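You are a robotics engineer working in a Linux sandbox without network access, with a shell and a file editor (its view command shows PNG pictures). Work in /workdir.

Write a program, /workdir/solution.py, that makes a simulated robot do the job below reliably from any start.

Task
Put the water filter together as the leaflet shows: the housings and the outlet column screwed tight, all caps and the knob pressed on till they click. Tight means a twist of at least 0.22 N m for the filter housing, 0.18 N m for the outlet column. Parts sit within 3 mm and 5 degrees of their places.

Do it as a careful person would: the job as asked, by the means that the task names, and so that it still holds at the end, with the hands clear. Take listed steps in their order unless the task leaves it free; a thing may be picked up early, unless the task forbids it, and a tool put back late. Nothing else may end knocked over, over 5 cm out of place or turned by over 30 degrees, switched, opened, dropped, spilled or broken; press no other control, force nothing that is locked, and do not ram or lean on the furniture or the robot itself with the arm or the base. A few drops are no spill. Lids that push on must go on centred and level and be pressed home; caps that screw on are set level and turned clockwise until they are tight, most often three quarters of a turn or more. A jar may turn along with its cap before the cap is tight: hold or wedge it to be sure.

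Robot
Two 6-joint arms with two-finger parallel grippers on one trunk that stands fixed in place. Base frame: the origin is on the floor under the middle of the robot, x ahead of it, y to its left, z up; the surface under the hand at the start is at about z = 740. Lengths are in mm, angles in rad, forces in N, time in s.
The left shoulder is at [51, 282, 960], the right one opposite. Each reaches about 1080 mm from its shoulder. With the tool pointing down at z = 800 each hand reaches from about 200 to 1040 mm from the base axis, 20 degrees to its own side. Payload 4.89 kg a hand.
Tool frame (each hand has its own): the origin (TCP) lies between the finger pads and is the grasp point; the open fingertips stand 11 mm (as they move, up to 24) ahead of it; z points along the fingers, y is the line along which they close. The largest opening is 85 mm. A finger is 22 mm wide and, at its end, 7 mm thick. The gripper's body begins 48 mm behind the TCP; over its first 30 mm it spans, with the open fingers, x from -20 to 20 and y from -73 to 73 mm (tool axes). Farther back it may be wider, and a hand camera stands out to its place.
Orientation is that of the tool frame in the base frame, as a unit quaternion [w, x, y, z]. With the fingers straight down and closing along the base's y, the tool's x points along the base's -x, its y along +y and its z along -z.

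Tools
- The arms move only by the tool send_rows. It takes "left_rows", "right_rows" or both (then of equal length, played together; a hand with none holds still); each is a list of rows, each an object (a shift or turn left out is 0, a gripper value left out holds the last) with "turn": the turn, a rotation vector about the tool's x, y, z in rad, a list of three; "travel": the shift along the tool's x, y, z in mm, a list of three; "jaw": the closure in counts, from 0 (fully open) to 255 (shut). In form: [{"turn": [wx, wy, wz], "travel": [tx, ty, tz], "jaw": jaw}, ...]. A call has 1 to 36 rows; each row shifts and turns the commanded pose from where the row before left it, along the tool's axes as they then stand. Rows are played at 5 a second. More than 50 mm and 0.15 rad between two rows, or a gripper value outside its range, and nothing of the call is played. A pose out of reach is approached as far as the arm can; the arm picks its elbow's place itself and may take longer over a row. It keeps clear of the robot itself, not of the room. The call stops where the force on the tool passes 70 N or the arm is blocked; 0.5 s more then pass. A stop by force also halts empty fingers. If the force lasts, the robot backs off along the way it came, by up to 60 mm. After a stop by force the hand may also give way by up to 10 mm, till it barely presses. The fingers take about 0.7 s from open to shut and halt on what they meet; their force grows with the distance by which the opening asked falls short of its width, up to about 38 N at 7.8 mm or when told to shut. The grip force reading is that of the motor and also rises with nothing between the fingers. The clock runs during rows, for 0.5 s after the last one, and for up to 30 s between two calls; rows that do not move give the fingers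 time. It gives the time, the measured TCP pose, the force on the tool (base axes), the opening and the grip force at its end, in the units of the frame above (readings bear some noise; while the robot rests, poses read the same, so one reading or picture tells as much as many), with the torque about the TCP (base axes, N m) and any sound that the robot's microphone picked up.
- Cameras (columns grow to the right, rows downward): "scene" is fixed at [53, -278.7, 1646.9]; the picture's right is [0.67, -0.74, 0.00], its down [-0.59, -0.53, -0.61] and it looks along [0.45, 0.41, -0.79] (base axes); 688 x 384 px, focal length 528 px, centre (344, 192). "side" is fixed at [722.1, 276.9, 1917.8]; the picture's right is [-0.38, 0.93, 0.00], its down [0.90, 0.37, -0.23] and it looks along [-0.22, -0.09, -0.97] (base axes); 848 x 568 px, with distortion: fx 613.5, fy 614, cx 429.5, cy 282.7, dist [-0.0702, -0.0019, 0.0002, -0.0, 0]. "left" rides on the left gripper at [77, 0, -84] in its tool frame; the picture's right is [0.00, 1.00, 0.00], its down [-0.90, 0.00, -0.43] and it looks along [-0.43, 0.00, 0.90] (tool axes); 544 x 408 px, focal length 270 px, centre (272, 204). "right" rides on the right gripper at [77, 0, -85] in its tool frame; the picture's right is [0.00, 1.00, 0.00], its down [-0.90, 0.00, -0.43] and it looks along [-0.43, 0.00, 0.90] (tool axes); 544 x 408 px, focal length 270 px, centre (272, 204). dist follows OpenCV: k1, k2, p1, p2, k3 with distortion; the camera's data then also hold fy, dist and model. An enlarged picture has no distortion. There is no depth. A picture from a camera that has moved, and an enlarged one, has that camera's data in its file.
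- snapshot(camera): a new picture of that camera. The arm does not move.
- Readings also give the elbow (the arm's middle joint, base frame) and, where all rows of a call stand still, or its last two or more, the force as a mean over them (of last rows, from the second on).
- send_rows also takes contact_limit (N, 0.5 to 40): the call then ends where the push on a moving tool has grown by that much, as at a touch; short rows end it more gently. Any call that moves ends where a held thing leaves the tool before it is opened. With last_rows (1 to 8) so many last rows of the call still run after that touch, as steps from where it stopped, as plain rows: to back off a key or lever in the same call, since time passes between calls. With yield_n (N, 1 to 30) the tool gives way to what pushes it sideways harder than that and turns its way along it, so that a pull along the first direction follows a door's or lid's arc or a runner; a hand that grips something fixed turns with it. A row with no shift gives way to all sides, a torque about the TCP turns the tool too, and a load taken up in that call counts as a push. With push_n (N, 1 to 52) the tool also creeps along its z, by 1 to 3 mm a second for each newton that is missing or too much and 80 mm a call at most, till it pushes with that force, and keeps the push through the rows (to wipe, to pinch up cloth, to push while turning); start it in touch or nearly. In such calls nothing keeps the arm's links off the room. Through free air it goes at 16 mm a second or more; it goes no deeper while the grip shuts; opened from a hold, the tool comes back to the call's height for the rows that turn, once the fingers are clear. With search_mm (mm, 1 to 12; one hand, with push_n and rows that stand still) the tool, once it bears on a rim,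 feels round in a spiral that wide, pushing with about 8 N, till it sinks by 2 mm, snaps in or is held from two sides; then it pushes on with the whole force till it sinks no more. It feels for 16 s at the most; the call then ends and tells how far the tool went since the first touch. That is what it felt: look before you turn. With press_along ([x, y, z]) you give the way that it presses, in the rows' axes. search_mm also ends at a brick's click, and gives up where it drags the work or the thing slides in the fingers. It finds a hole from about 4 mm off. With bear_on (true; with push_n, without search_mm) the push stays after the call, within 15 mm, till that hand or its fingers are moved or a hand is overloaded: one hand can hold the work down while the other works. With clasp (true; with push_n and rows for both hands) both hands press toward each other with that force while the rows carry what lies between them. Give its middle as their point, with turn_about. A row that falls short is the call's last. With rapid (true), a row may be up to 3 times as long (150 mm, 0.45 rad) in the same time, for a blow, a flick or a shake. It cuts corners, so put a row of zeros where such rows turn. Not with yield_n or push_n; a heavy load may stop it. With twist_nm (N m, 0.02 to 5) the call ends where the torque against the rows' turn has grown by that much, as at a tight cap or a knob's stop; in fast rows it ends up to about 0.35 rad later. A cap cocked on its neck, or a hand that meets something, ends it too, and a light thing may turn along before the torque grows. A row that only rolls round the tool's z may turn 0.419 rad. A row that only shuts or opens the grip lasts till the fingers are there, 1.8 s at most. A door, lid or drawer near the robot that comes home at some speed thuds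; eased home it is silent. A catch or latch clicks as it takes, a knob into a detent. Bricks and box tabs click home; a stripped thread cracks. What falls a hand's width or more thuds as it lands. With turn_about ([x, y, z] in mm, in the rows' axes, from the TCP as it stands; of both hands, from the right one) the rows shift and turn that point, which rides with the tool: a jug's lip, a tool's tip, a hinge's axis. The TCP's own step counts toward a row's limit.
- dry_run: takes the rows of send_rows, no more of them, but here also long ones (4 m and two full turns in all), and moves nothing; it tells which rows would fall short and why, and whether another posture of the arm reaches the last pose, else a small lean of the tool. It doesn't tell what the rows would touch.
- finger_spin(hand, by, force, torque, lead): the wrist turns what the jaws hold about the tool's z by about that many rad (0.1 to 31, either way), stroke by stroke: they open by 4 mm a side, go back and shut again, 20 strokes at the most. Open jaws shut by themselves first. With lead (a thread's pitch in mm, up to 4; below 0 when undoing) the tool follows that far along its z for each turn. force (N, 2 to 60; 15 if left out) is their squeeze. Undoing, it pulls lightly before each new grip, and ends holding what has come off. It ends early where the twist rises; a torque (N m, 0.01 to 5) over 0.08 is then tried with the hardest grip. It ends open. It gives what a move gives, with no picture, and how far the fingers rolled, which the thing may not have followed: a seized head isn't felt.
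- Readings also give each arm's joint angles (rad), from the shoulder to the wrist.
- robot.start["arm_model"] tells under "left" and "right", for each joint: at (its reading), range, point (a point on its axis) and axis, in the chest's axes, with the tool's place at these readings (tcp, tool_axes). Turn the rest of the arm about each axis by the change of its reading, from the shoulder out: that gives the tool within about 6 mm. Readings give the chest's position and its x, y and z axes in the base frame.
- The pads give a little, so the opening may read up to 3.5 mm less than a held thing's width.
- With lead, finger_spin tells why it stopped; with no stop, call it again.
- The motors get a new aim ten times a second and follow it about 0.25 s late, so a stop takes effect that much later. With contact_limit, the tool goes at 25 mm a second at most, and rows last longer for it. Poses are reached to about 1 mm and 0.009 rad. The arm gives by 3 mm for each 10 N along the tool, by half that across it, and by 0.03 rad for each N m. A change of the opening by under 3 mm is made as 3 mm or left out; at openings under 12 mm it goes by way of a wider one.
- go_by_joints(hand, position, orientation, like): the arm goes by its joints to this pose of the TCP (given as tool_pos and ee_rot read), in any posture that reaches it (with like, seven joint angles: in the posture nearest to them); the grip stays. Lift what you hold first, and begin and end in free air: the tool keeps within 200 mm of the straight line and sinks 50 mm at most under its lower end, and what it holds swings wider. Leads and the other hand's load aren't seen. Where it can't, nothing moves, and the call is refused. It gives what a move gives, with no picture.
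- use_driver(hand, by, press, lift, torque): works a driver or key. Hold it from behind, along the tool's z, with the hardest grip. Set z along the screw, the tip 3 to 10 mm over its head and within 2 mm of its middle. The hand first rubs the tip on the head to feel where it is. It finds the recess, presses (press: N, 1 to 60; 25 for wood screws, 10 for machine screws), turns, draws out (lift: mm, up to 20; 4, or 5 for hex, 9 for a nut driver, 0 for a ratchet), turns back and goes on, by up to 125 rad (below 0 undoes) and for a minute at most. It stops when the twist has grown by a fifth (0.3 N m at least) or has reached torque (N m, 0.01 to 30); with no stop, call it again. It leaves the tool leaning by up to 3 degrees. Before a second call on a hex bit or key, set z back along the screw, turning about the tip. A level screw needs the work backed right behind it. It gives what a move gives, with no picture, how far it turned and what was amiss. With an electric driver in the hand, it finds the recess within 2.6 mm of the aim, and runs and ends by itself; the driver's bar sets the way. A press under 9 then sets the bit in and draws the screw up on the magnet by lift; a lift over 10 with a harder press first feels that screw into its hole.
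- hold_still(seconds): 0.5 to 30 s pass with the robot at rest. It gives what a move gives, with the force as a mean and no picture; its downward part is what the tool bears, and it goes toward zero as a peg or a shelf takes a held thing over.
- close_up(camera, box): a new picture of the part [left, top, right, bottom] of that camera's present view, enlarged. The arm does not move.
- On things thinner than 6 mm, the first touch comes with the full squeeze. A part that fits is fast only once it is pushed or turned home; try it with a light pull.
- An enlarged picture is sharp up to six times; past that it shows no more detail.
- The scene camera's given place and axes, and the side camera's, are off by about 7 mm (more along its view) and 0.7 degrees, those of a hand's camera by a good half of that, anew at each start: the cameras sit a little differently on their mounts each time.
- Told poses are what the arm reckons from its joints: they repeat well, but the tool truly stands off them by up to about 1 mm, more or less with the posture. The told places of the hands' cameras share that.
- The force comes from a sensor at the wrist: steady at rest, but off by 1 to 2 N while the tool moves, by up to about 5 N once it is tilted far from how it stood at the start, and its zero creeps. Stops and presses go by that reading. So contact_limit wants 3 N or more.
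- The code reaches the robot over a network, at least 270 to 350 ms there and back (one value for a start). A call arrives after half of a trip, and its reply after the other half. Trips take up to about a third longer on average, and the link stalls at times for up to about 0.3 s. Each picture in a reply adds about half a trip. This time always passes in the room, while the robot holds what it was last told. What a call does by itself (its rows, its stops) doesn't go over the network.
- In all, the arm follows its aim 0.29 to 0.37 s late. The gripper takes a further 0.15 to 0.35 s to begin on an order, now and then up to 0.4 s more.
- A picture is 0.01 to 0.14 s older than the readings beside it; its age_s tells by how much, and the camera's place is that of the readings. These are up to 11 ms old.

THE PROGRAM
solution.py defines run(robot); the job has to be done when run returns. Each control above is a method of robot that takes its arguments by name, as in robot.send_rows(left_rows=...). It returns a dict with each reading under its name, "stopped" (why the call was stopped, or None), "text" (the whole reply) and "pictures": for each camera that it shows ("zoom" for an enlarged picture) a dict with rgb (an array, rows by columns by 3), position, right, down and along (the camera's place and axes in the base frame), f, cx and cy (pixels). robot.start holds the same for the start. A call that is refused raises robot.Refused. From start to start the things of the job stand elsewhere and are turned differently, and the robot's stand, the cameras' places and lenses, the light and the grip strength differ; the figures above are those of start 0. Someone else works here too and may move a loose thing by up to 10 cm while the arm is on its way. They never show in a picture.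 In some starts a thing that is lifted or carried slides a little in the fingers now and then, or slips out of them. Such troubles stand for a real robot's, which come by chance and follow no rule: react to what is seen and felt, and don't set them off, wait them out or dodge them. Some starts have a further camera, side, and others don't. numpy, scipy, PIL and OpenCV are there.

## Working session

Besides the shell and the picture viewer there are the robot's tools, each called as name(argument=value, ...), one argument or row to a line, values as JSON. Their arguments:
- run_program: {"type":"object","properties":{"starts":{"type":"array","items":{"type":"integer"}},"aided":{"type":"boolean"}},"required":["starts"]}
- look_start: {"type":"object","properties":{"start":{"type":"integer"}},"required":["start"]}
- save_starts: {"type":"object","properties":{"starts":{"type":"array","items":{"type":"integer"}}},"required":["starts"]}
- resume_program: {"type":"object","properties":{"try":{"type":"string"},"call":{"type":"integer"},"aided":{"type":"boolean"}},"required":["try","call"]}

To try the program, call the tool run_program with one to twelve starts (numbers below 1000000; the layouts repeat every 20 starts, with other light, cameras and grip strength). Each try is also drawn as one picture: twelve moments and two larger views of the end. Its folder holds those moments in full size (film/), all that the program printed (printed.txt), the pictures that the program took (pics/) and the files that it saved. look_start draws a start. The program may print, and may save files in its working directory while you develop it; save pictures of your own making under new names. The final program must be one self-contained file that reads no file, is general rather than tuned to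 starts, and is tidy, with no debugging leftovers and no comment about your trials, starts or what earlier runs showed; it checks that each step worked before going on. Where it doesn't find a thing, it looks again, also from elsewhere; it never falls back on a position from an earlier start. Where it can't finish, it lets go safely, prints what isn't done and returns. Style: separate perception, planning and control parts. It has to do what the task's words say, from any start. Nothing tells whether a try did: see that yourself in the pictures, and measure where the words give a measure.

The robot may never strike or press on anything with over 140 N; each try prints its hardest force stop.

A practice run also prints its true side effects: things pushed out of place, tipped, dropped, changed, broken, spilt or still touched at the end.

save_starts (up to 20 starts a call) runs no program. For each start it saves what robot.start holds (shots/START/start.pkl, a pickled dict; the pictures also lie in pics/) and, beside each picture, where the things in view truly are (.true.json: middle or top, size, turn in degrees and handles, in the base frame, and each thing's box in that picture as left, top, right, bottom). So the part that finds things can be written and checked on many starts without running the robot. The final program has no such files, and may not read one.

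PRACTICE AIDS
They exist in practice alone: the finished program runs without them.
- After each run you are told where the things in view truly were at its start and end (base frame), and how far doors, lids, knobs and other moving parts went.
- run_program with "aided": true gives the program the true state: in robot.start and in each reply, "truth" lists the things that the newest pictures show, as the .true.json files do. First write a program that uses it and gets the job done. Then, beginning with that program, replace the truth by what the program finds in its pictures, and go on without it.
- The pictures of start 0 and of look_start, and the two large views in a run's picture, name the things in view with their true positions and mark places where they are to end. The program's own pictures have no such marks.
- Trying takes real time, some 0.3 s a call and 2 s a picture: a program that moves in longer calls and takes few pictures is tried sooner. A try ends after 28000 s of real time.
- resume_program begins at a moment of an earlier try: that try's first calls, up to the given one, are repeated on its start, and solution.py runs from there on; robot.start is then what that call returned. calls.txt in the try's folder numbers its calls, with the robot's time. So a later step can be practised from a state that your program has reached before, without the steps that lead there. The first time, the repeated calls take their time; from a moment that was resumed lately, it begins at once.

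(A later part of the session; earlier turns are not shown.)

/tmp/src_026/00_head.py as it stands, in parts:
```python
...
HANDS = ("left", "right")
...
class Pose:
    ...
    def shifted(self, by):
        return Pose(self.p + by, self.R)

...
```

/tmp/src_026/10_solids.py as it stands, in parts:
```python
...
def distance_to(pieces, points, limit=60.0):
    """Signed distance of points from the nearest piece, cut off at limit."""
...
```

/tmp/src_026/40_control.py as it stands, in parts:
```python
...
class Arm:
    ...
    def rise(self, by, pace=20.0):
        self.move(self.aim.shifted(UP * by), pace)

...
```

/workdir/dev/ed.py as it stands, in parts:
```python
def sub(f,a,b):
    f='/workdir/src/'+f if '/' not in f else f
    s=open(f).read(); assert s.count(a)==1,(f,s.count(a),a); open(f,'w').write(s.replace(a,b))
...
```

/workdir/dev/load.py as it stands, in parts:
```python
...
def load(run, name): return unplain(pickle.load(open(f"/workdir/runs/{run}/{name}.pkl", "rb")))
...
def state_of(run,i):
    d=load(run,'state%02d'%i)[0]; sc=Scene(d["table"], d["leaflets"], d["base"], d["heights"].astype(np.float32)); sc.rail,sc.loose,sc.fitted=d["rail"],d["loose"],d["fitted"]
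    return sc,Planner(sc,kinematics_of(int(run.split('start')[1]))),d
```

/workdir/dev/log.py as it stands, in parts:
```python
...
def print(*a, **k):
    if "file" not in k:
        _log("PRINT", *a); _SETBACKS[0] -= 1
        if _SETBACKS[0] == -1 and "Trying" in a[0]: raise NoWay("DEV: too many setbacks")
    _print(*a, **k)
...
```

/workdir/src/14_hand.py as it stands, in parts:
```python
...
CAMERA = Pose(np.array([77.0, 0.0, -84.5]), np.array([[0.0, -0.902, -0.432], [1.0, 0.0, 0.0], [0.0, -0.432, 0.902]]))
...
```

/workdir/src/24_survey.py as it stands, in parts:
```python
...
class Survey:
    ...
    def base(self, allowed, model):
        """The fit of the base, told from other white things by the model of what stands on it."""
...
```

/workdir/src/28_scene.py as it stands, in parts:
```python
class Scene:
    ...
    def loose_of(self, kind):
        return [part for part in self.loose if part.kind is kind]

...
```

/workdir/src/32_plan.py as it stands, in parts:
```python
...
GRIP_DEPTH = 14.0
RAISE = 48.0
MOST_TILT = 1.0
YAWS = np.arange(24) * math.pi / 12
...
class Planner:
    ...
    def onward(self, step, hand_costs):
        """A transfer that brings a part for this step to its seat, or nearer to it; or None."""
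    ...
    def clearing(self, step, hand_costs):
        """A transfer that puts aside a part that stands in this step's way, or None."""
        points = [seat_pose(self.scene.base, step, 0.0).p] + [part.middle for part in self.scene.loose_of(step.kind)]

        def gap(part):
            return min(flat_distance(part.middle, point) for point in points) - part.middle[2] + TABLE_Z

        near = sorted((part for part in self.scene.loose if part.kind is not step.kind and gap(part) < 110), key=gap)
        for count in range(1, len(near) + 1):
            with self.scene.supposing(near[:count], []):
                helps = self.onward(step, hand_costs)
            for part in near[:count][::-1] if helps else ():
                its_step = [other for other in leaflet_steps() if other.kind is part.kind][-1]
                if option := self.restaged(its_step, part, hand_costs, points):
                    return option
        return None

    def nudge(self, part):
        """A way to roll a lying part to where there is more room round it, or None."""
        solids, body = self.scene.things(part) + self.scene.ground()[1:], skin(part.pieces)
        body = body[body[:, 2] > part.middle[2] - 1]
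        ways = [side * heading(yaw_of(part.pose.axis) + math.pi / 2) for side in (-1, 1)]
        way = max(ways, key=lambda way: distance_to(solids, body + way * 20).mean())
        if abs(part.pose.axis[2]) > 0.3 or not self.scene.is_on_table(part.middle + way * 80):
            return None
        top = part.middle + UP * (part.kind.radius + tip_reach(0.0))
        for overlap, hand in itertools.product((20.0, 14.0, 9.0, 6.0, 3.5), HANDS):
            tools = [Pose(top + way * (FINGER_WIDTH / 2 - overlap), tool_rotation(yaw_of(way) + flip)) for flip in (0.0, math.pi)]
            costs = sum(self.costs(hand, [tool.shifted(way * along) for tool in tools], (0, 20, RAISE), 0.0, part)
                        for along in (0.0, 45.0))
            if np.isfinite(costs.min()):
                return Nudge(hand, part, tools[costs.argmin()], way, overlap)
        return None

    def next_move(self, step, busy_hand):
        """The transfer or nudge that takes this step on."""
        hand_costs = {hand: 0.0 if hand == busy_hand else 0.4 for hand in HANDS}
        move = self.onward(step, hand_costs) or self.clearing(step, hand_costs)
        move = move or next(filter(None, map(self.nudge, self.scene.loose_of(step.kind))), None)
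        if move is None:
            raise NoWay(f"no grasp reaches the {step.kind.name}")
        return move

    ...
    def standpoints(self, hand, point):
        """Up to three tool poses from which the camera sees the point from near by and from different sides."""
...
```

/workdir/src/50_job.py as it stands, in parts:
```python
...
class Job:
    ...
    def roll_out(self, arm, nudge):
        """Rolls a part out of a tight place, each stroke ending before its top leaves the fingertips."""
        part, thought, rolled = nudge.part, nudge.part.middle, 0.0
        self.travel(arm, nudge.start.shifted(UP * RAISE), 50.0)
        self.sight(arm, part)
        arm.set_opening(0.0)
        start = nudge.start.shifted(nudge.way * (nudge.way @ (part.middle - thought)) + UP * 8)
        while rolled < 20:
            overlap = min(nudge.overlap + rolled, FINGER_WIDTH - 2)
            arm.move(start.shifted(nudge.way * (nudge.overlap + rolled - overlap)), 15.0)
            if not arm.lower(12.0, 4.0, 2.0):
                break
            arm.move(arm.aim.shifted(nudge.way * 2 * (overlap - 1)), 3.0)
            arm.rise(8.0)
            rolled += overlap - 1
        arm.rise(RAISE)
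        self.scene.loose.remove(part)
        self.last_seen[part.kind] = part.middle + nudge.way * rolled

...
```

```bash
cd /workdir && cat > /tmp/e.py <<'EOF'
exec(open('/workdir/dev/ed.py').read())
P='32_plan.py'; J='50_job.py'
sub(P,"for along in (0.0, 45.0))","for along in (0.0, 14.0 + overlap))")
sub(P,"RAISE = 48.0\n","RAISE, ROLL = 48.0, 17.0\n")
sub(P,"distance_to(solids, body + way * 20).mean()","distance_to(solids, body + way * ROLL).mean()")
sub(P,"helps = self.onward(step, hand_costs)\n","helps = self.onward(step, hand_costs) or any(map(self.nudge, self.scene.loose_of(step.kind)))\n")
sub(P,'''        move = self.onward(step, hand_costs) or self.clearing(step, hand_costs)
        move = move or next(filter(None, map(self.nudge, self.scene.loose_of(step.kind))), None)
''','''        move = self.onward(step, hand_costs) or next(filter(None, map(self.nudge, self.scene.loose_of(step.kind))), None)
        move = move or self.clearing(step, hand_costs)
''')
sub(J,"while rolled < 20:","while rolled < ROLL:")
sub(J,'''            arm.move(arm.aim.shifted(nudge.way * 2 * (overlap - 1)), 3.0)
            arm.rise(8.0)
            rolled += overlap - 1
''','''            stroke = min(overlap - 1, ROLL - rolled + 0.1)
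            arm.move(arm.aim.shifted(nudge.way * 2 * stroke), 3.0)
            arm.rise(8.0)
            rolled += stroke
''')
EOF
python3 /tmp/e.py; ./build.sh dev/log.py dev/drop.py
cat > /tmp/t2.py <<'EOF'
exec(open('/workdir/dev/load.py').read())
for run,i in (('025_start7',19),('025_start15',5),('025_start13',9)):
    sc,P,d=state_of(run,i)
    for p in [q.middle for q in sc.loose[:2]]+[np.array([230,600,750.]),np.array([700,300,750.]),sc.base.p+(60,0,10)]:
        t=time.time(); r=[P.standpoints(h,p) for h in HANDS]; print(p.round(),[len(x) for x in r],[( (q@CAMERA).p-p).round().astype(int).tolist() for q in max(r,key=len)],'%.1f'%(time.time()-t))
EOF
export OMP_NUM_THREADS=1; (timeout 560 python3 dev/p1.py 1 5 11 12 18 16 3 > /tmp/a.txt 2>&1 &  (python3 /tmp/t2.py | head -8; timeout 500 python3 dev/p4.py 1 60) > /tmp/b.txt 2>&1; wait); grep -v "^   [a-z].*cost" /tmp/a.txt | tr '\n' ' '; cat /tmp/b.txt
```

```text
2647 solution.py
start 1    lllllllllllllLlLlLLlllll    t=26 start 5    lllllllllllrrLlLlLLllllr    t=26 start 11    LrrrllllllllrrLlLLlLLlllll    t=57 start 12    lllllllllllllLlLlLlllRll    t=21 start 18    lllllllllLllllLLlLLlLLllrRrr    t=37 start 16    lllllllllllllLlLlLlllll    t=15 start 3    lllllllllllllLLlLLlLllrrr    t=16 [346.  23. 751.] [3, 3] [[-127, 0, 254], [64, -110, 254], [64, 110, 254]] 0.4
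[230. 600. 750.] [3, 0] [[64, -110, 254], [110, 64, 254], [-110, 64, 254]] 0.1
[700. 300. 750.] [0, 0] [] 0.1
[511. 237. 750.] [3, 3] [[-110, -64, 254], [110, -64, 254], [0, 127, 254]] 0.4
[338. 403. 769.] [2, 0] [[-162, -94, 364], [187, 0, 364]] 0.2
[543. 475. 769.] [2, 0] [[0, -187, 364], [94, -162, 364]] 0.1
[230. 600. 750.] [3, 0] [[-77, 0, 254], [64, -110, 254], [67, 38, 254]] 0.1
[700. 300. 750.] [0, 0] [] 0.1
Counter({'ok': 38, 'same': 17, 'ends': 2, 'nudge9': 1, 'nudge20': 1, 'nudge6': 1})
```

```bash
cd /workdir && ls && wc -l src/*.py dev/*.py && cat build.sh && cat dev/drop.py
```

```text
__pycache__
build.sh
dev
pics
runs
shots
solution.py
src
start0
truth.py
   101 src/00_head.py
   122 src/10_solids.py
   196 src/12_kit.py
    39 src/14_hand.py
   184 src/20_vision.py
    98 src/22_colour.py
   269 src/24_survey.py
   116 src/25_stray.py
    80 src/26_measure.py
    85 src/28_scene.py
    88 src/30_arm.py
   455 src/32_plan.py
   125 src/40_control.py
   501 src/50_job.py
    13 src/90_run.py
    27 dev/c1.py
    39 dev/cal0.py
    35 dev/cal1.py
    13 dev/d1.py
    12 dev/d2.py
    61 dev/drop.py
    39 dev/e1.py
    23 dev/e10.py
     7 dev/e11.py
    28 dev/e2.py
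    24 dev/e3.py
    27 dev/e4.py
    19 dev/e5.py
    12 dev/e6.py
    22 dev/e7.py
    19 dev/e8.py
    10 dev/e9.py
     8 dev/ed.py
    74 dev/exp_arm.py
    20 dev/f0.py
    18 dev/f1.py
    16 dev/f2.py
    12 dev/h1.py
    10 dev/h2.py
    29 dev/h3.py
    14 dev/h4.py
    19 dev/k1.py
    14 dev/k2.py
    14 dev/k3.py
    12 dev/lib.py
    16 dev/load.py
   114 dev/log.py
    20 dev/m1.py
    36 dev/m2.py
    31 dev/meas.py
    47 dev/mini.py
    16 dev/montage.py
    15 dev/o1.py
    27 dev/o2.py
    33 dev/p1.py
    48 dev/p2.py
    12 dev/p3.py
    24 dev/p4.py
    11 dev/p5.py
    12 dev/q1.py
    17 dev/res.py
     6 dev/resume.py
    47 dev/s1.py
    23 dev/s2.py
    15 dev/stat.py
    88 dev/stray.py
    17 dev/top.py
    26 dev/v0.py
  3850 total
#!/bin/bash
# build.sh [dev files...] -> solution.py
cd /workdir; cat src/*.py "$@" > solution.py; python3 -m py_compile solution.py && wc -l solution.py


# ---------------- drop test (development only; run aided): the real job, but the fingers let parts fall ----------------
_SETBACKS[0] = 10 ** 6
_SEEN, _RNG, _DROP, _CHANCE = set(), [None], [None], [0.0]
_getattr = _Robot.__getattr__
def _getattr2(s, name):
    f = _getattr(s, name)
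    def call(**kw):
        rep = f(**kw)
        if name in ("snapshot", "close_up") and rep.get("truth"):
            T = rep["truth"]; T = T["things"] if isinstance(T, dict) else T
            held = any(a.load for a in _JOB[0].arms.values())
            for t in T:
                key = (t["name"], tuple(t.get("centre") or ()), t.get("tilt"))
                if key not in _SEEN and not held:
                    _SEEN.add(key)
                    if _JOB[0].scene is not None and _JOB[0].scene.loose: _log("   TRUE", *key, "yaw", t.get("yaw"))
        return rep
    return call
_Robot.__getattr__ = _getattr2
_take = Job.take
def _take2(s, arm, T):
    if _RNG[0].random() < _CHANCE[0]: _DROP[0] = int(_RNG[0].choice([1, 2, 2, 3, 3, 3, 4, 5, 6, 7, 8, 10]))
    _CHANCE[0] = 0.12 if T.part.kind is HOUSING and _DROP[0] is None else 0.0
    return _take(s, arm, T)
Job.take = _take2
_follow = Arm.follow
def _follow2(s, legs, opening=None, **o):
    if _DROP[0] and s.load and not o:
        poses = [p for leg in legs for p in leg]; n = _DROP[0]
        if n > len(poses) and len(poses) <= 3 and n > 3 and np.allclose(poses[-1].p[:2], s.aim.p[:2]): _DROP[0] -= 3; return _follow(s, legs, opening, **o)
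        _DROP[0] = None; rows = []
        for pose in poses[:n + 2]:
            change, s.aim = s.aim.inverse() @ pose, pose
            rows.append({"travel": change.p.tolist(), "turn": turn_of(change.R).tolist()})
        (kind, hold), s.load = s.load, None
        rows[min(n, len(rows)) - 1]["jaw"] = s.jaw(grip_width(kind, hold) + 6); s.play(rows); s.aim = s.pose; s.stopped = "left the tool"
        _log("   DROPPED", kind.name, "at", s.pose.p, "row", n)
        raise Slip("the %s was dropped on purpose" % kind.name)
    return _follow(s, legs, opening, **o)
Arm.follow = _follow2
_CHANCES = {"inlet cap": .8, "seal": .55, "riser pipe": .55, "retainer cap": .45, "housing": .25, "outlet washer": .8, "outlet column": .6, "spout": .8, "knob": .7}
def _run(robot):
    job, dead, result = Job(robot), set(), []
    _RNG[0] = np.random.default_rng(int(abs(sum(robot.start["left_tool_pos"]) * 1000)) + int(np.asarray(robot.start["pictures"]["left"]["rgb"], float).sum()))
    job.survey()
    for step in leaflet_steps():
        if step.x not in dead:
            _CHANCE[0] = _CHANCES.get(step.kind.name, .3) * (time.time() - _T0 < 4200); _DROP[0] = None
            try: job.do(step); continue
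            except NoWay as e:
                _log("==== FAILED", e); result.append(str(e)); dead.add(step.x)
                with contextlib.suppress(NoWay): job.recover()
                stuck = [p for p in job.scene.loose_of(step.kind)]
        if job.scene.lacks(step.kind): job.scene.fitted.append(Part(step.kind, Pose(np.array([0, 0, -900.0]))))
    _print("FAILED:", result); job.withdraw()
_print2 = print
def print(*a, **k):
    if "file" in k: return _print2(*a, **k)
    _log("PRINT", *a)
```

```bash
cd /workdir && cat src/50_job.py src/90_run.py
```

```text
# ======================================================================================
# Control: the job
# ======================================================================================

NEAR_ROW, FAR_ROW = (380.0, 0.26), (600.0, 0.12)
MOST_ATTEMPTS = 12
SNAP_FORCE = 36.0
LEAST_SCORE, SURE_SCORE = 0.25, 0.45


def hands_by_side(point):
    return HANDS[::-1] if point[1] < -120 else HANDS


class Job:
    def __init__(self, robot):
        self.arms = {hand: Arm(robot, hand) for hand in HANDS}
        chest = Pose(np.array(robot.start["chest position"], float), np.array(robot.start["chest axes"], float).T)
        self.kinematics = {hand: Kinematics(robot.start["arm_model"][hand], chest) for hand in HANDS}
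        self.scene = self.planner = self.tone = self.busy = None
        self.last_seen, self.mistaken = {}, []

    # ---- getting about ----

    def travel(self, arm, goal, opening=None, without=None):
        body = loaded_skin(*arm.load) if arm.load else hand_skin(round(max(arm.opening, opening or 0.0)))
        try:
            legs = self.planner.route(arm.hand, arm.aim, goal, body, without)
        except NoWay:
            legs = None
        if legs is None or not arm.follow(legs, opening):
            self.planner.shunned.append((arm.hand, goal))
            raise Setback(f"the {arm.hand} arm did not get there: {arm.stopped or 'the way is barred'}")

    def park(self, arm):
        self.travel(arm, self.planner.rest[arm.hand])

    def use(self, hand):
        """The arm of that hand, once the other is out of its way."""
        if self.busy not in (None, hand):
            self.park(self.arms[self.busy])
        self.busy = hand
        return self.arms[hand]

    # ---- finding things ----

    def overview(self):
        """Wide views of the whole table, from high over it."""
        def view_from(arm, row, y, roll=0.0):
            x, pitch = row
            arm.move(Pose(np.array([x, y, SURVEY_Z]), turn((roll, 0, 0)) @ tool_rotation(0, pitch)), 45.0)
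            return arm.look()

        left, right = self.arms.values()
        views = [view_from(right, row, y) for row, y in ((NEAR_ROW, -80), (FAR_ROW, -80), (FAR_ROW, -330), (NEAR_ROW, -330))]
        inner = [view_from(left, row, 200) for row in (FAR_ROW, NEAR_ROW)]
        table = Survey(inner, {"left": table_tone(inner)}).table_top()
        y = min(480.0, table.at.p[1] + table.half[1] - 200)
        return views + inner + [view_from(left, row, y, 0.2) for row in (NEAR_ROW, FAR_ROW)]

    def calibration_views(self, arm):
        """Close views of the boss nearest to the arm, with the wrist turned, from two heights."""
        shoulder = self.kinematics[arm.hand].points[0]
        bosses = [self.scene.base.to_world((x, 0, BOSS_TOP)) for x in BOSS_X]
        boss = bosses[1] if arm.hand == "left" else min(bosses, key=lambda p: flat_distance(p, shoulder))
        stations = []
        for heights, yaws in (((960, 930), (-1.5, 0, 1.5)), ((860, 885, 905), (1.5, 0, -1.5))):
            options = [[Pose(at_height(boss, z), tool_rotation(yaw)) for yaw in yaws] for z in heights]
            options = [[pose for pose, room in zip(poses, self.planner.clearance(arm.hand, poses, hand_skin(85))[0])
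                        if room > 12] for poses in options]
            views = []
            for pose in max(options, key=len):
                self.travel(arm, pose)
                views += [arm.look(boss, size) for size in ((72, 200) if pose.p[2] > 920 else (72,))]
            stations.append(views)
        return stations

    def survey(self):
        """Finds the table and the base, calibrates the cameras on the base, then finds the parts."""
        views = self.overview()
        self.tone = {hand: table_tone([view for view in views if view.hand == hand]) for hand in HANDS}
        survey = Survey(views, self.tone)
        table = survey.table_top()
        fit = survey.base(within(table, 0), BASE_MODEL)
        if fit is None or fit.support < LEAST_SUPPORT:
            raise NoWay("the filter's base is not to be seen")
        base = fit.pose
        survey.ignore(placed([SLAB], base))
        leaflets = survey.leaflets(table)
        self.scene = Scene(table, leaflets, base, survey.heights(table, leaflets + placed([SLAB], base)))
        self.planner, self.busy = Planner(self.scene, self.kinematics), "left"
        for hand in ("right", "left"):
            arm = self.use(hand)
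            own = [view for view in views if view.hand == hand]
            arm.correction, base = calibrate(self.calibration_views(arm) + [[view] for view in own], base)
            for view in own:
                view.pose = view.told @ arm.correction
        survey = Survey(views, self.tone)
        table = survey.table_top()
        survey.ignore(placed([SLAB], base))
        leaflets = survey.leaflets(table)
        parts, heights = survey.kit(table, base, leaflets)
        self.scene = self.planner.scene = Scene(table, leaflets, base, heights)
        self.scene.add_kit(parts, heights)

    def look_round(self, points):
        """Wide views of the table round the points, each by a hand that gets there."""
        views = []
        for point in points:
            for hand in hands_by_side(point):
                pose = self.planner.viewpoint(hand, point)
                if pose is not None:
                    views += self.look_from(hand, pose)
                    break
        return views

    def look_from(self, hand, pose, *zoom):
        """A list with the view from that tool pose; it is empty if the hand does not get there."""
        with contextlib.suppress(Setback):
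            arm = self.use(hand)
            self.travel(arm, pose, None if arm.load else FULL_OPENING)
            return [arm.look(*zoom)]
        return []

    def inspect(self, guess):
        """What close views from several sides make of a part that wide views have hinted at."""
        kind, (middle, size) = guess.kind, close_view(guess)
        options = [(hand, self.planner.standpoints(hand, middle)) for hand in hands_by_side(middle)]
        hand, poses = max(options, key=lambda option: len(option[1]))
        views = [view for pose in poses for view in self.look_from(hand, pose, middle, 1.3 * size + 30)]
        if not views:
            return guess
        search = Search(views, self.tone, kind, self.scene)
        return search.best_at(guess.pose.to_world(search.mark), [guess.pose])

    def search(self, kind):
        """Looks for a part that is not where it was: first round that place, then all over the table."""
        near, table = self.last_seen.get(kind, self.scene.base.p), self.scene.table
        across = np.arange(self.scene.left_wall - 200, -450, -260)
        rounds = ([near + (dx, dy, 0) for dx, dy in ((70, 90), (-90, 0), (70, -90))],
                  [np.array([table.at.p[0] + dx, y, TABLE_Z]) for y in across for dx in (-170, 110)])
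        views, found = [], []
        for points, reach in zip(rounds, (260.0, 2000.0)):
            views += self.look_round(points)
            expected = within(table, -10) * ramp(np.linalg.norm(GRID - at_height(near, TABLE_Z), axis=2), reach + 60, reach)
            expected *= np.where(self.scene.relief.heights > 45, 0.5, 1.0)
            guesses = Search(views, self.tone, kind, self.scene).guesses(expected) if views else []
            for guess in [guess for guess in guesses if guess.score > 0.1 and self.doubts(guess) < 2][:3]:
                if not any(part.score > SURE_SCORE for part in found):
                    found.append(self.inspect(guess))
            if any(part.score > SURE_SCORE for part in found):
                break
        best = max(found, key=lambda part: part.score, default=None)
        if best and best.score > LEAST_SCORE:
            self.scene.loose.append(at_rest(best))

    def doubts(self, part):
        """How often such a part has been taken to be at that place and was not."""
        return sum(other.kind is part.kind and flat_distance(other.middle, part.middle) < 12 for other in self.mistaken)

    def sight(self, arm, part):
        """Measures a loose part from over it; one that is not there is struck off."""
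        kind = part.kind
        view = arm.look(*close_view(part))
        fit = fit_part(part, [view], 10.0, self.scene.things(part))
        if fit.support < LEAST_SUPPORT:
            self.scene.loose.remove(part)
            self.mistaken.append(part)
            self.last_seen[kind] = part.middle
            raise Setback(f"the {kind.name} is not where it was")
        part.pose = fit.pose
        if kind.socket and abs(part.pose.axis[2]) > 0.6:
            standing = part if part.pose.axis[2] > 0 else part.upended
            part.pose = (standing.upended if shows_socket(view, standing) else standing).pose

    def sight_load(self, arm):
        """Measures how the part lies in the fingers; tells whether it was made out."""
        kind = arm.load[0]
        if not self.grips(arm):
            raise Slip(f"the {kind.name} has slipped out")
        size = 150 if kind is SPOUT else math.hypot(2 * kind.radius, 0.7 * kind.height) + 22
        fit = fit_held(arm.look(arm.carried.middle, size), arm.pose, kind, arm.grasp)
        if fit.support >= LEAST_SUPPORT:
            arm.load = kind, fit.pose
        return fit.support >= LEAST_SUPPORT

    def sight_seated(self, arm, step):
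        """The pose of the step's part on its guide, or None if it is not there."""
        seat = seat_pose(self.scene.base, step, step.seat)
        self.hover_over(arm, Part(step.kind, seat.shifted(UP * (step.rest - step.seat))))
        fit = fit_seated(arm.look(*close_view(Part(step.kind, seat))), step.kind, seat, self.scene.things())
        return fit.pose if fit.support >= LEAST_SUPPORT else None

    def sight_guide(self, arm, step):
        """The base's pose as the guide of this step shows it; None if the guide is not where it was."""
        base, stack = self.scene.base, self.scene.assembly(step.x)
        view = arm.look(seat_pose(base, step, step.entry).p, 2 * step.guide.radius + 50)
        others = placed([piece for piece in self.scene.assembly() if all(piece is not own for own in stack)], base)
        whole, guide = fit_guide(view, base, stack, step.guide, others + arm.carried.pieces)
        if whole.support < LEAST_SUPPORT or flat_distance(whole.pose.p, base.p) > 5:
            return None
        self.scene.base = Pose(at_height(whole.pose.p, TABLE_Z), base.R)
        return Pose(at_height(guide.p, TABLE_Z), base.R)

    def find_base(self):
        """Looks for the base round where it was."""
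        near, views = self.scene.base.p, []
        allowed = np.linalg.norm(GRID - at_height(near, TABLE_Z), axis=2) < 220
        for offsets in (((40, 90), (40, -90)), ((-90, 0), (140, 0))):
            views += self.look_round([near + (dx, dy, 0) for dx, dy in offsets])
            fit = Survey(views, self.tone).base(allowed, self.scene.assembly()) if views else None
            if fit is not None and fit.support >= LEAST_SUPPORT:
                self.scene.base = Pose(at_height(fit.pose.p, TABLE_Z), fit.pose.R)
                return
        raise Setback("the filter's base is not to be seen")

    # ---- handling ----

    @staticmethod
    def grips(arm):
        return -4.5 < arm.opening - grip_width(*arm.load) < 3

    def roll_out(self, arm, nudge):
        """Rolls a part out of a tight place, each stroke ending before its top leaves the fingertips."""
        part, thought, rolled = nudge.part, nudge.part.middle, 0.0
        self.travel(arm, nudge.start.shifted(UP * RAISE), 50.0)
        self.sight(arm, part)
        arm.set_opening(0.0)
        start = nudge.start.shifted(nudge.way * (nudge.way @ (part.middle - thought)) + UP * 8)
        while rolled < ROLL:
            overlap = min(nudge.overlap + rolled, FINGER_WIDTH - 2)
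            arm.move(start.shifted(nudge.way * (nudge.overlap + rolled - overlap)), 15.0)
            if not arm.lower(12.0, 4.0, 2.0):
                break
            stroke = min(overlap - 1, ROLL - rolled + 0.1)
            arm.move(arm.aim.shifted(nudge.way * 2 * stroke), 3.0)
            arm.rise(8.0)
            rolled += stroke
        arm.rise(RAISE)
        self.scene.loose.remove(part)
        self.last_seen[part.kind] = part.middle + nudge.way * rolled

    def take(self, arm, transfer):
        """Picks the part up; tells False if it stands so far from where it was thought that a new plan is needed."""
        part, kind, rise = transfer.part, transfer.part.kind, approach_rise(transfer.part)
        self.travel(arm, transfer.pick.shifted(UP * rise), transfer.opening)
        self.sight(arm, part)
        pick = min(tools_for(kind, part.pose, transfer.hold), key=lambda tool: angle_between(tool, transfer.pick), default=None)
        if pick is None or flat_distance(pick.p, transfer.pick.p) > 6 or angle_between(pick, transfer.pick) > 0.3:
            return False
        arm.move(pick.shifted(UP * rise))
        if arm.lower(rise, 10.0, 5.0) and arm.pose.p[2] > pick.p[2] + 2.5:
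            arm.rise(rise)
            self.planner.shunned.append((arm.hand, pick))
            raise Setback(f"the fingers met something on the way to the {kind.name}")
        arm.settle(pick, 0.7 if kind.holder else 1.3)
        off = arm.pose.inverse() @ pick
        arm.grasp = Pose(off.p * (1, 0, 1), turn(turn_of(off.R) * (0, 1, 0))) @ transfer.hold
        arm.set_opening(kind.width - kind.squash if kind.squash else 0.0)
        arm.load, arm.heard = (kind, arm.grasp), ""
        if not self.grips(arm):
            arm.load = None
            arm.set_opening(transfer.opening)
            arm.rise(rise)
            raise Setback(f"the fingers missed the {kind.name}")
        self.scene.loose.remove(part)
        self.mistaken = [other for other in self.mistaken if other.kind is not kind]
        self.last_seen[kind] = part.middle
        arm.rise(RAISE)
        return True

    def carry(self, arm, goal):
        """Takes the held part there, and keeps in mind where it would have fallen."""
        kind, hold = arm.load
        start = arm.carried.middle
        try:
            self.travel(arm, goal)
        finally:
            end = Part(kind, arm.pose @ hold).middle
            self.last_seen[kind] = end if arm.stopped else (start + end) / 2

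    def release(self, arm, spare=11.0):
        width, arm.load = grip_width(*arm.load), None
        arm.set_opening(width + spare)

    def hover_over(self, arm, part):
        """Brings the open hand over a part that it has let go of; tells how far over its grasp it then is."""
        tool = min(tools_for(part.kind, part.pose, arm.grasp), key=lambda option: angle_between(option, arm.aim))
        self.travel(arm, tool.shifted(UP * approach_rise(part)), max(part.kind.width + 14, 36.0))
        return approach_rise(part)

    def put_down(self, arm, place, anyhow=False):
        """Stands or lays the held part on the table at a planned tool pose; anyhow, on whatever is there."""
        kind, planned = arm.load
        goal = place @ planned
        self.carry(arm, place.shifted(UP * RAISE))
        self.sight_load(arm)
        hold = arm.load[1]
        rotation = turn_onto(place.R @ hold.axis, goal.axis) @ place.R
        place = Pose(goal.p - rotation @ hold.p, rotation)
        self.last_seen[kind] = goal.p
        arm.move(place.shifted(UP * RAISE))
        arm.lower(RAISE - 10, 8.0, 5.0) or arm.lower(15.0, 5.0, 2.5)
        part = arm.carried
        if part.level > 8 and not anyhow:
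            self.planner.shunned_spots.append(part.middle)
            arm.rise(RAISE)
            raise Setback(f"something is in the way of the {kind.name}")
        self.release(arm, 16.0)
        self.scene.loose.append(Part(kind, Pose(at_height(part.pose.p, goal.p[2]), goal.R)))
        arm.rise(RAISE + 20)

    def insert(self, arm, step, base):
        """Brings the held part onto its guide and down as far as it goes lightly; tells whether it went on.

        A seal is held by its wall, so it goes no farther than to where the inner finger is just over the boss.
        """
        kind, hold = arm.load
        seat = seat_pose(base, step, step.entry + 4)
        rotation = seat.R @ hold.R.T if kind is SPOUT else turn_onto(arm.aim.R @ hold.axis, UP) @ arm.aim.R
        start, way = Pose(seat.p - rotation @ hold.p, rotation), step.entry + 4 - step.rest + 3
        if kind is SEAL:
            start, way = start.shifted(UP * (step.entry + 6 - fingertip_height(start, kind))), 5.2
        arm.move(Pose(at_height(start.p, arm.aim.p[2]), rotation))
        if not arm.lower(arm.aim.p[2] - start.p[2], 8.0, 5.0):
            arm.settle(start, 0.35, hold.p)
            arm.lower(way + arm.pose.p[2] - start.p[2], pace=2.0 if kind is SEAL else 3.0)
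        if kind is SEAL:
            return fingertip_height(arm.pose, kind) < step.entry + 3.5
        depth = min((step.entry - step.rest) / 2, 6.0)
        if step.entry - depth < self.foot(arm) < step.entry + 2.5 and not kind.is_ring:
            arm.push(10.0, 1.0, search_mm=3)
        elif step.fixing == "slide" and self.foot(arm) > step.seat + 2:
            arm.push(14.0, 1.0 + (self.foot(arm) - step.seat) / 14)
        return self.foot(arm) < (step.seat + 8 if step.fixing == "slide" else step.entry - depth)

    @staticmethod
    def foot(arm):
        return arm.carried.pose.p[2] - TABLE_Z

    def press(self, arm, step, force, side=0.0):
        """Presses on the part's top with the shut fingertips; tells how far over its seat it then stands."""
        touch = self.planner.touch(arm.hand, step, arm.aim, side)
        self.travel(arm, touch.shifted(UP * 30), 0.0)
        arm.settle(touch.shifted(UP * 30), 0.6 if step.is_pierced else 2.0)
        if arm.lower(36.0, 5.0) and force:
            arm.push(force, 2.0)
            arm.rise(6.0)
            arm.lower(16.0, 5.0, 2.0)
        height = arm.pose.p[2] - touch.p[2]
        arm.rise(30.0)
        return height

    def mount(self, arm, step):
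        """Brings the held part onto its guide."""
        for _ in range(4):
            cost, place = self.planner.best_mount(arm.hand, step, arm.load[1], None)
            if not np.isfinite(cost):
                break
            hover = place.shifted(UP * hover_rise(step, arm.load[1], self.planner.stack_top(step)))
            self.carry(arm, hover)
            if not self.sight_load(arm) or step.fixing == "screw" and not along_tool(arm.load[1]):
                raise Setback(f"the {step.kind.name} has slid in the fingers")
            base = self.sight_guide(arm, step)
            self.last_seen[step.kind] = arm.carried.middle
            if base is None:
                self.find_base()
                self.use(arm.hand)
                continue
            try:
                if self.insert(arm, step, base):
                    return
            except Slip:
                arm.move(Pose(at_height(arm.aim.p, hover.p[2]), arm.aim.R))
                return
            arm.move(Pose(at_height(arm.aim.p, hover.p[2]), arm.aim.R), 15.0)
        raise Setback(f"the {step.kind.name} does not go on")

    # ---- fixing a part that is on its guide; each tells False if the part is not there after all ----

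    def snap(self, arm, step):
        """Presses a cap on till it clicks."""
        if arm.load:
            arm.push(SNAP_FORCE, 2.4)
            self.release(arm)
            arm.rise(RAISE)
        height = self.press(arm, step, 0.0 if "snap" in arm.heard else 45.0)
        if height > 2.0:
            arm.heard = ""
            raise Setback(f"the {step.kind.name} is not home")
        return height > -2.5

    def screw(self, arm, step):
        """Turns the part on its thread until it is tight; one that binds early is undone and taken off."""
        kind, turns = step.kind, (step.rest - step.seat + 1) / step.lead * 2 * math.pi
        if not arm.load:
            pose = self.sight_seated(arm, step)
            if pose is None:
                return False
            arm.lower(self.hover_over(arm, Part(kind, pose)), 10.0, 5.0)
        arm.load = None
        tight = any(arm.spin(by, step.lead, step.torque) for by in (min(turns, 30.0), 5.0, 5.0, 5.0))
        arm.rise(RAISE)
        height = self.press(arm, step, 0.0)
        if tight and height > 2.5:
            stuck = Part(kind, seat_pose(self.scene.base, step, step.seat + height))
            arm.lower(self.hover_over(arm, stuck), 10.0, 5.0)
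            arm.spin(-min(turns, 30.0), -step.lead, 1.5 * step.torque)
            arm.set_opening(0.0)
            arm.load = kind, arm.grasp
            arm.rise(self.planner.stack_top(step) + 22 - self.foot(arm), 10.0)
            self.recover()
            return False
        if not tight and height > -2.5:
            raise Setback(f"the {kind.name} is not tight")
        return tight

    def let_go(self, arm, step):
        """Lets a part slide or drop to its seat, and presses it down where it stays high."""
        kind, seat = step.kind, seat_pose(self.scene.base, step, step.seat)
        if arm.load:
            self.release(arm, 8.0 if kind.aside else 11.0)
            arm.rise(RAISE)
        pose = self.sight_seated(arm, step)
        if pose is None:
            return False
        if pose.p[2] > seat.p[2] + 2.4 or pose.lean > 0.065:
            height = self.press(arm, step, 14.0, yaw_of(-pose.R[:, 0] if kind is SPOUT else -pose.axis))
            if height > 2.0:
                raise Setback(f"the {kind.name} is not home")
            if height < -2.5:
                return False
        askew = wrap(yaw_of(seat.R[:, 0]) - yaw_of(pose.R[:, 0]))
        if kind is SPOUT and abs(askew) > 0.04:
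            arm.lower(self.hover_over(arm, Part(kind, Pose(seat.p, turn(-UP * askew) @ seat.R))), 10.0, 5.0)
            arm.set_opening(0.0)
            arm.move(seat @ arm.grasp.inverse())
            arm.set_opening(kind.width + 11)
            arm.rise(RAISE)
            raise Setback("the spout stood askew")
        return True

    # ---- the steps ----

    def recover(self):
        """Leaves the hand empty: a part that is still held is stood on a free spot."""
        arm = self.arms[self.busy]
        for anyhow in (False, False, True):
            if arm.load and self.grips(arm):
                with contextlib.suppress(Setback):
                    self.sight_load(arm)
                    self.put_down(arm, self.planner.setting_down(arm.hand, *arm.load, arm.pose.p), anyhow)
        if arm.load:
            self.release(arm)

    def fetch(self, step):
        """Takes a part one transfer on; tells whether it is then on its guide."""
        if not self.scene.loose_of(step.kind):
            raise NoWay(f"the {step.kind.name} is not to be seen")
        move = self.planner.next_move(step, self.busy)
        arm = self.use(move.hand)
        if isinstance(move, Nudge):
            self.roll_out(arm, move)
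        elif self.take(arm, move):
            if not move.staged:
                self.mount(arm, step)
                return True
            self.put_down(arm, move.place)
        return False

    def do(self, step):
        fix = {"snap": self.snap, "screw": self.screw}.get(step.fixing, self.let_go)
        on_guide, self.planner.shunned = False, []
        for _ in range(MOST_ATTEMPTS):
            try:
                if not on_guide and self.scene.lacks(step.kind):
                    self.search(step.kind)
                if ring := self.scene.lies_seated(step):
                    self.scene.loose.remove(ring)
                    break
                on_guide = on_guide or self.fetch(step)
                on_guide = on_guide and fix(self.arms[self.busy], step)
                if on_guide:
                    break
            except Setback as setback:
                print(f"Trying again: {setback}.")
                if not on_guide:
                    self.recover()
        else:
            raise NoWay(f"the {step.kind.name} could not be fitted")
        self.scene.fitted.append(Part(step.kind, seat_pose(Pose(np.zeros(3)), step, step.seat)))

    def withdraw(self):
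        """Lets go of what is held and takes the hand clear of the work."""
        if self.planner is not None:
            with contextlib.suppress(Setback, NoWay):
                self.recover()
            with contextlib.suppress(Setback, NoWay):
                self.park(self.arms[self.busy])


def run(robot):
    job, steps = Job(robot), leaflet_steps()
    try:
        job.survey()
        while steps:
            job.do(steps[0])
            steps.pop(0)
        print("The filter is put together.")
    except (Setback, NoWay, robot.Refused) as trouble:
        print(f"Stopped: {trouble}. Not fitted: {', '.join(step.kind.name for step in steps)}.")
    job.withdraw()
```

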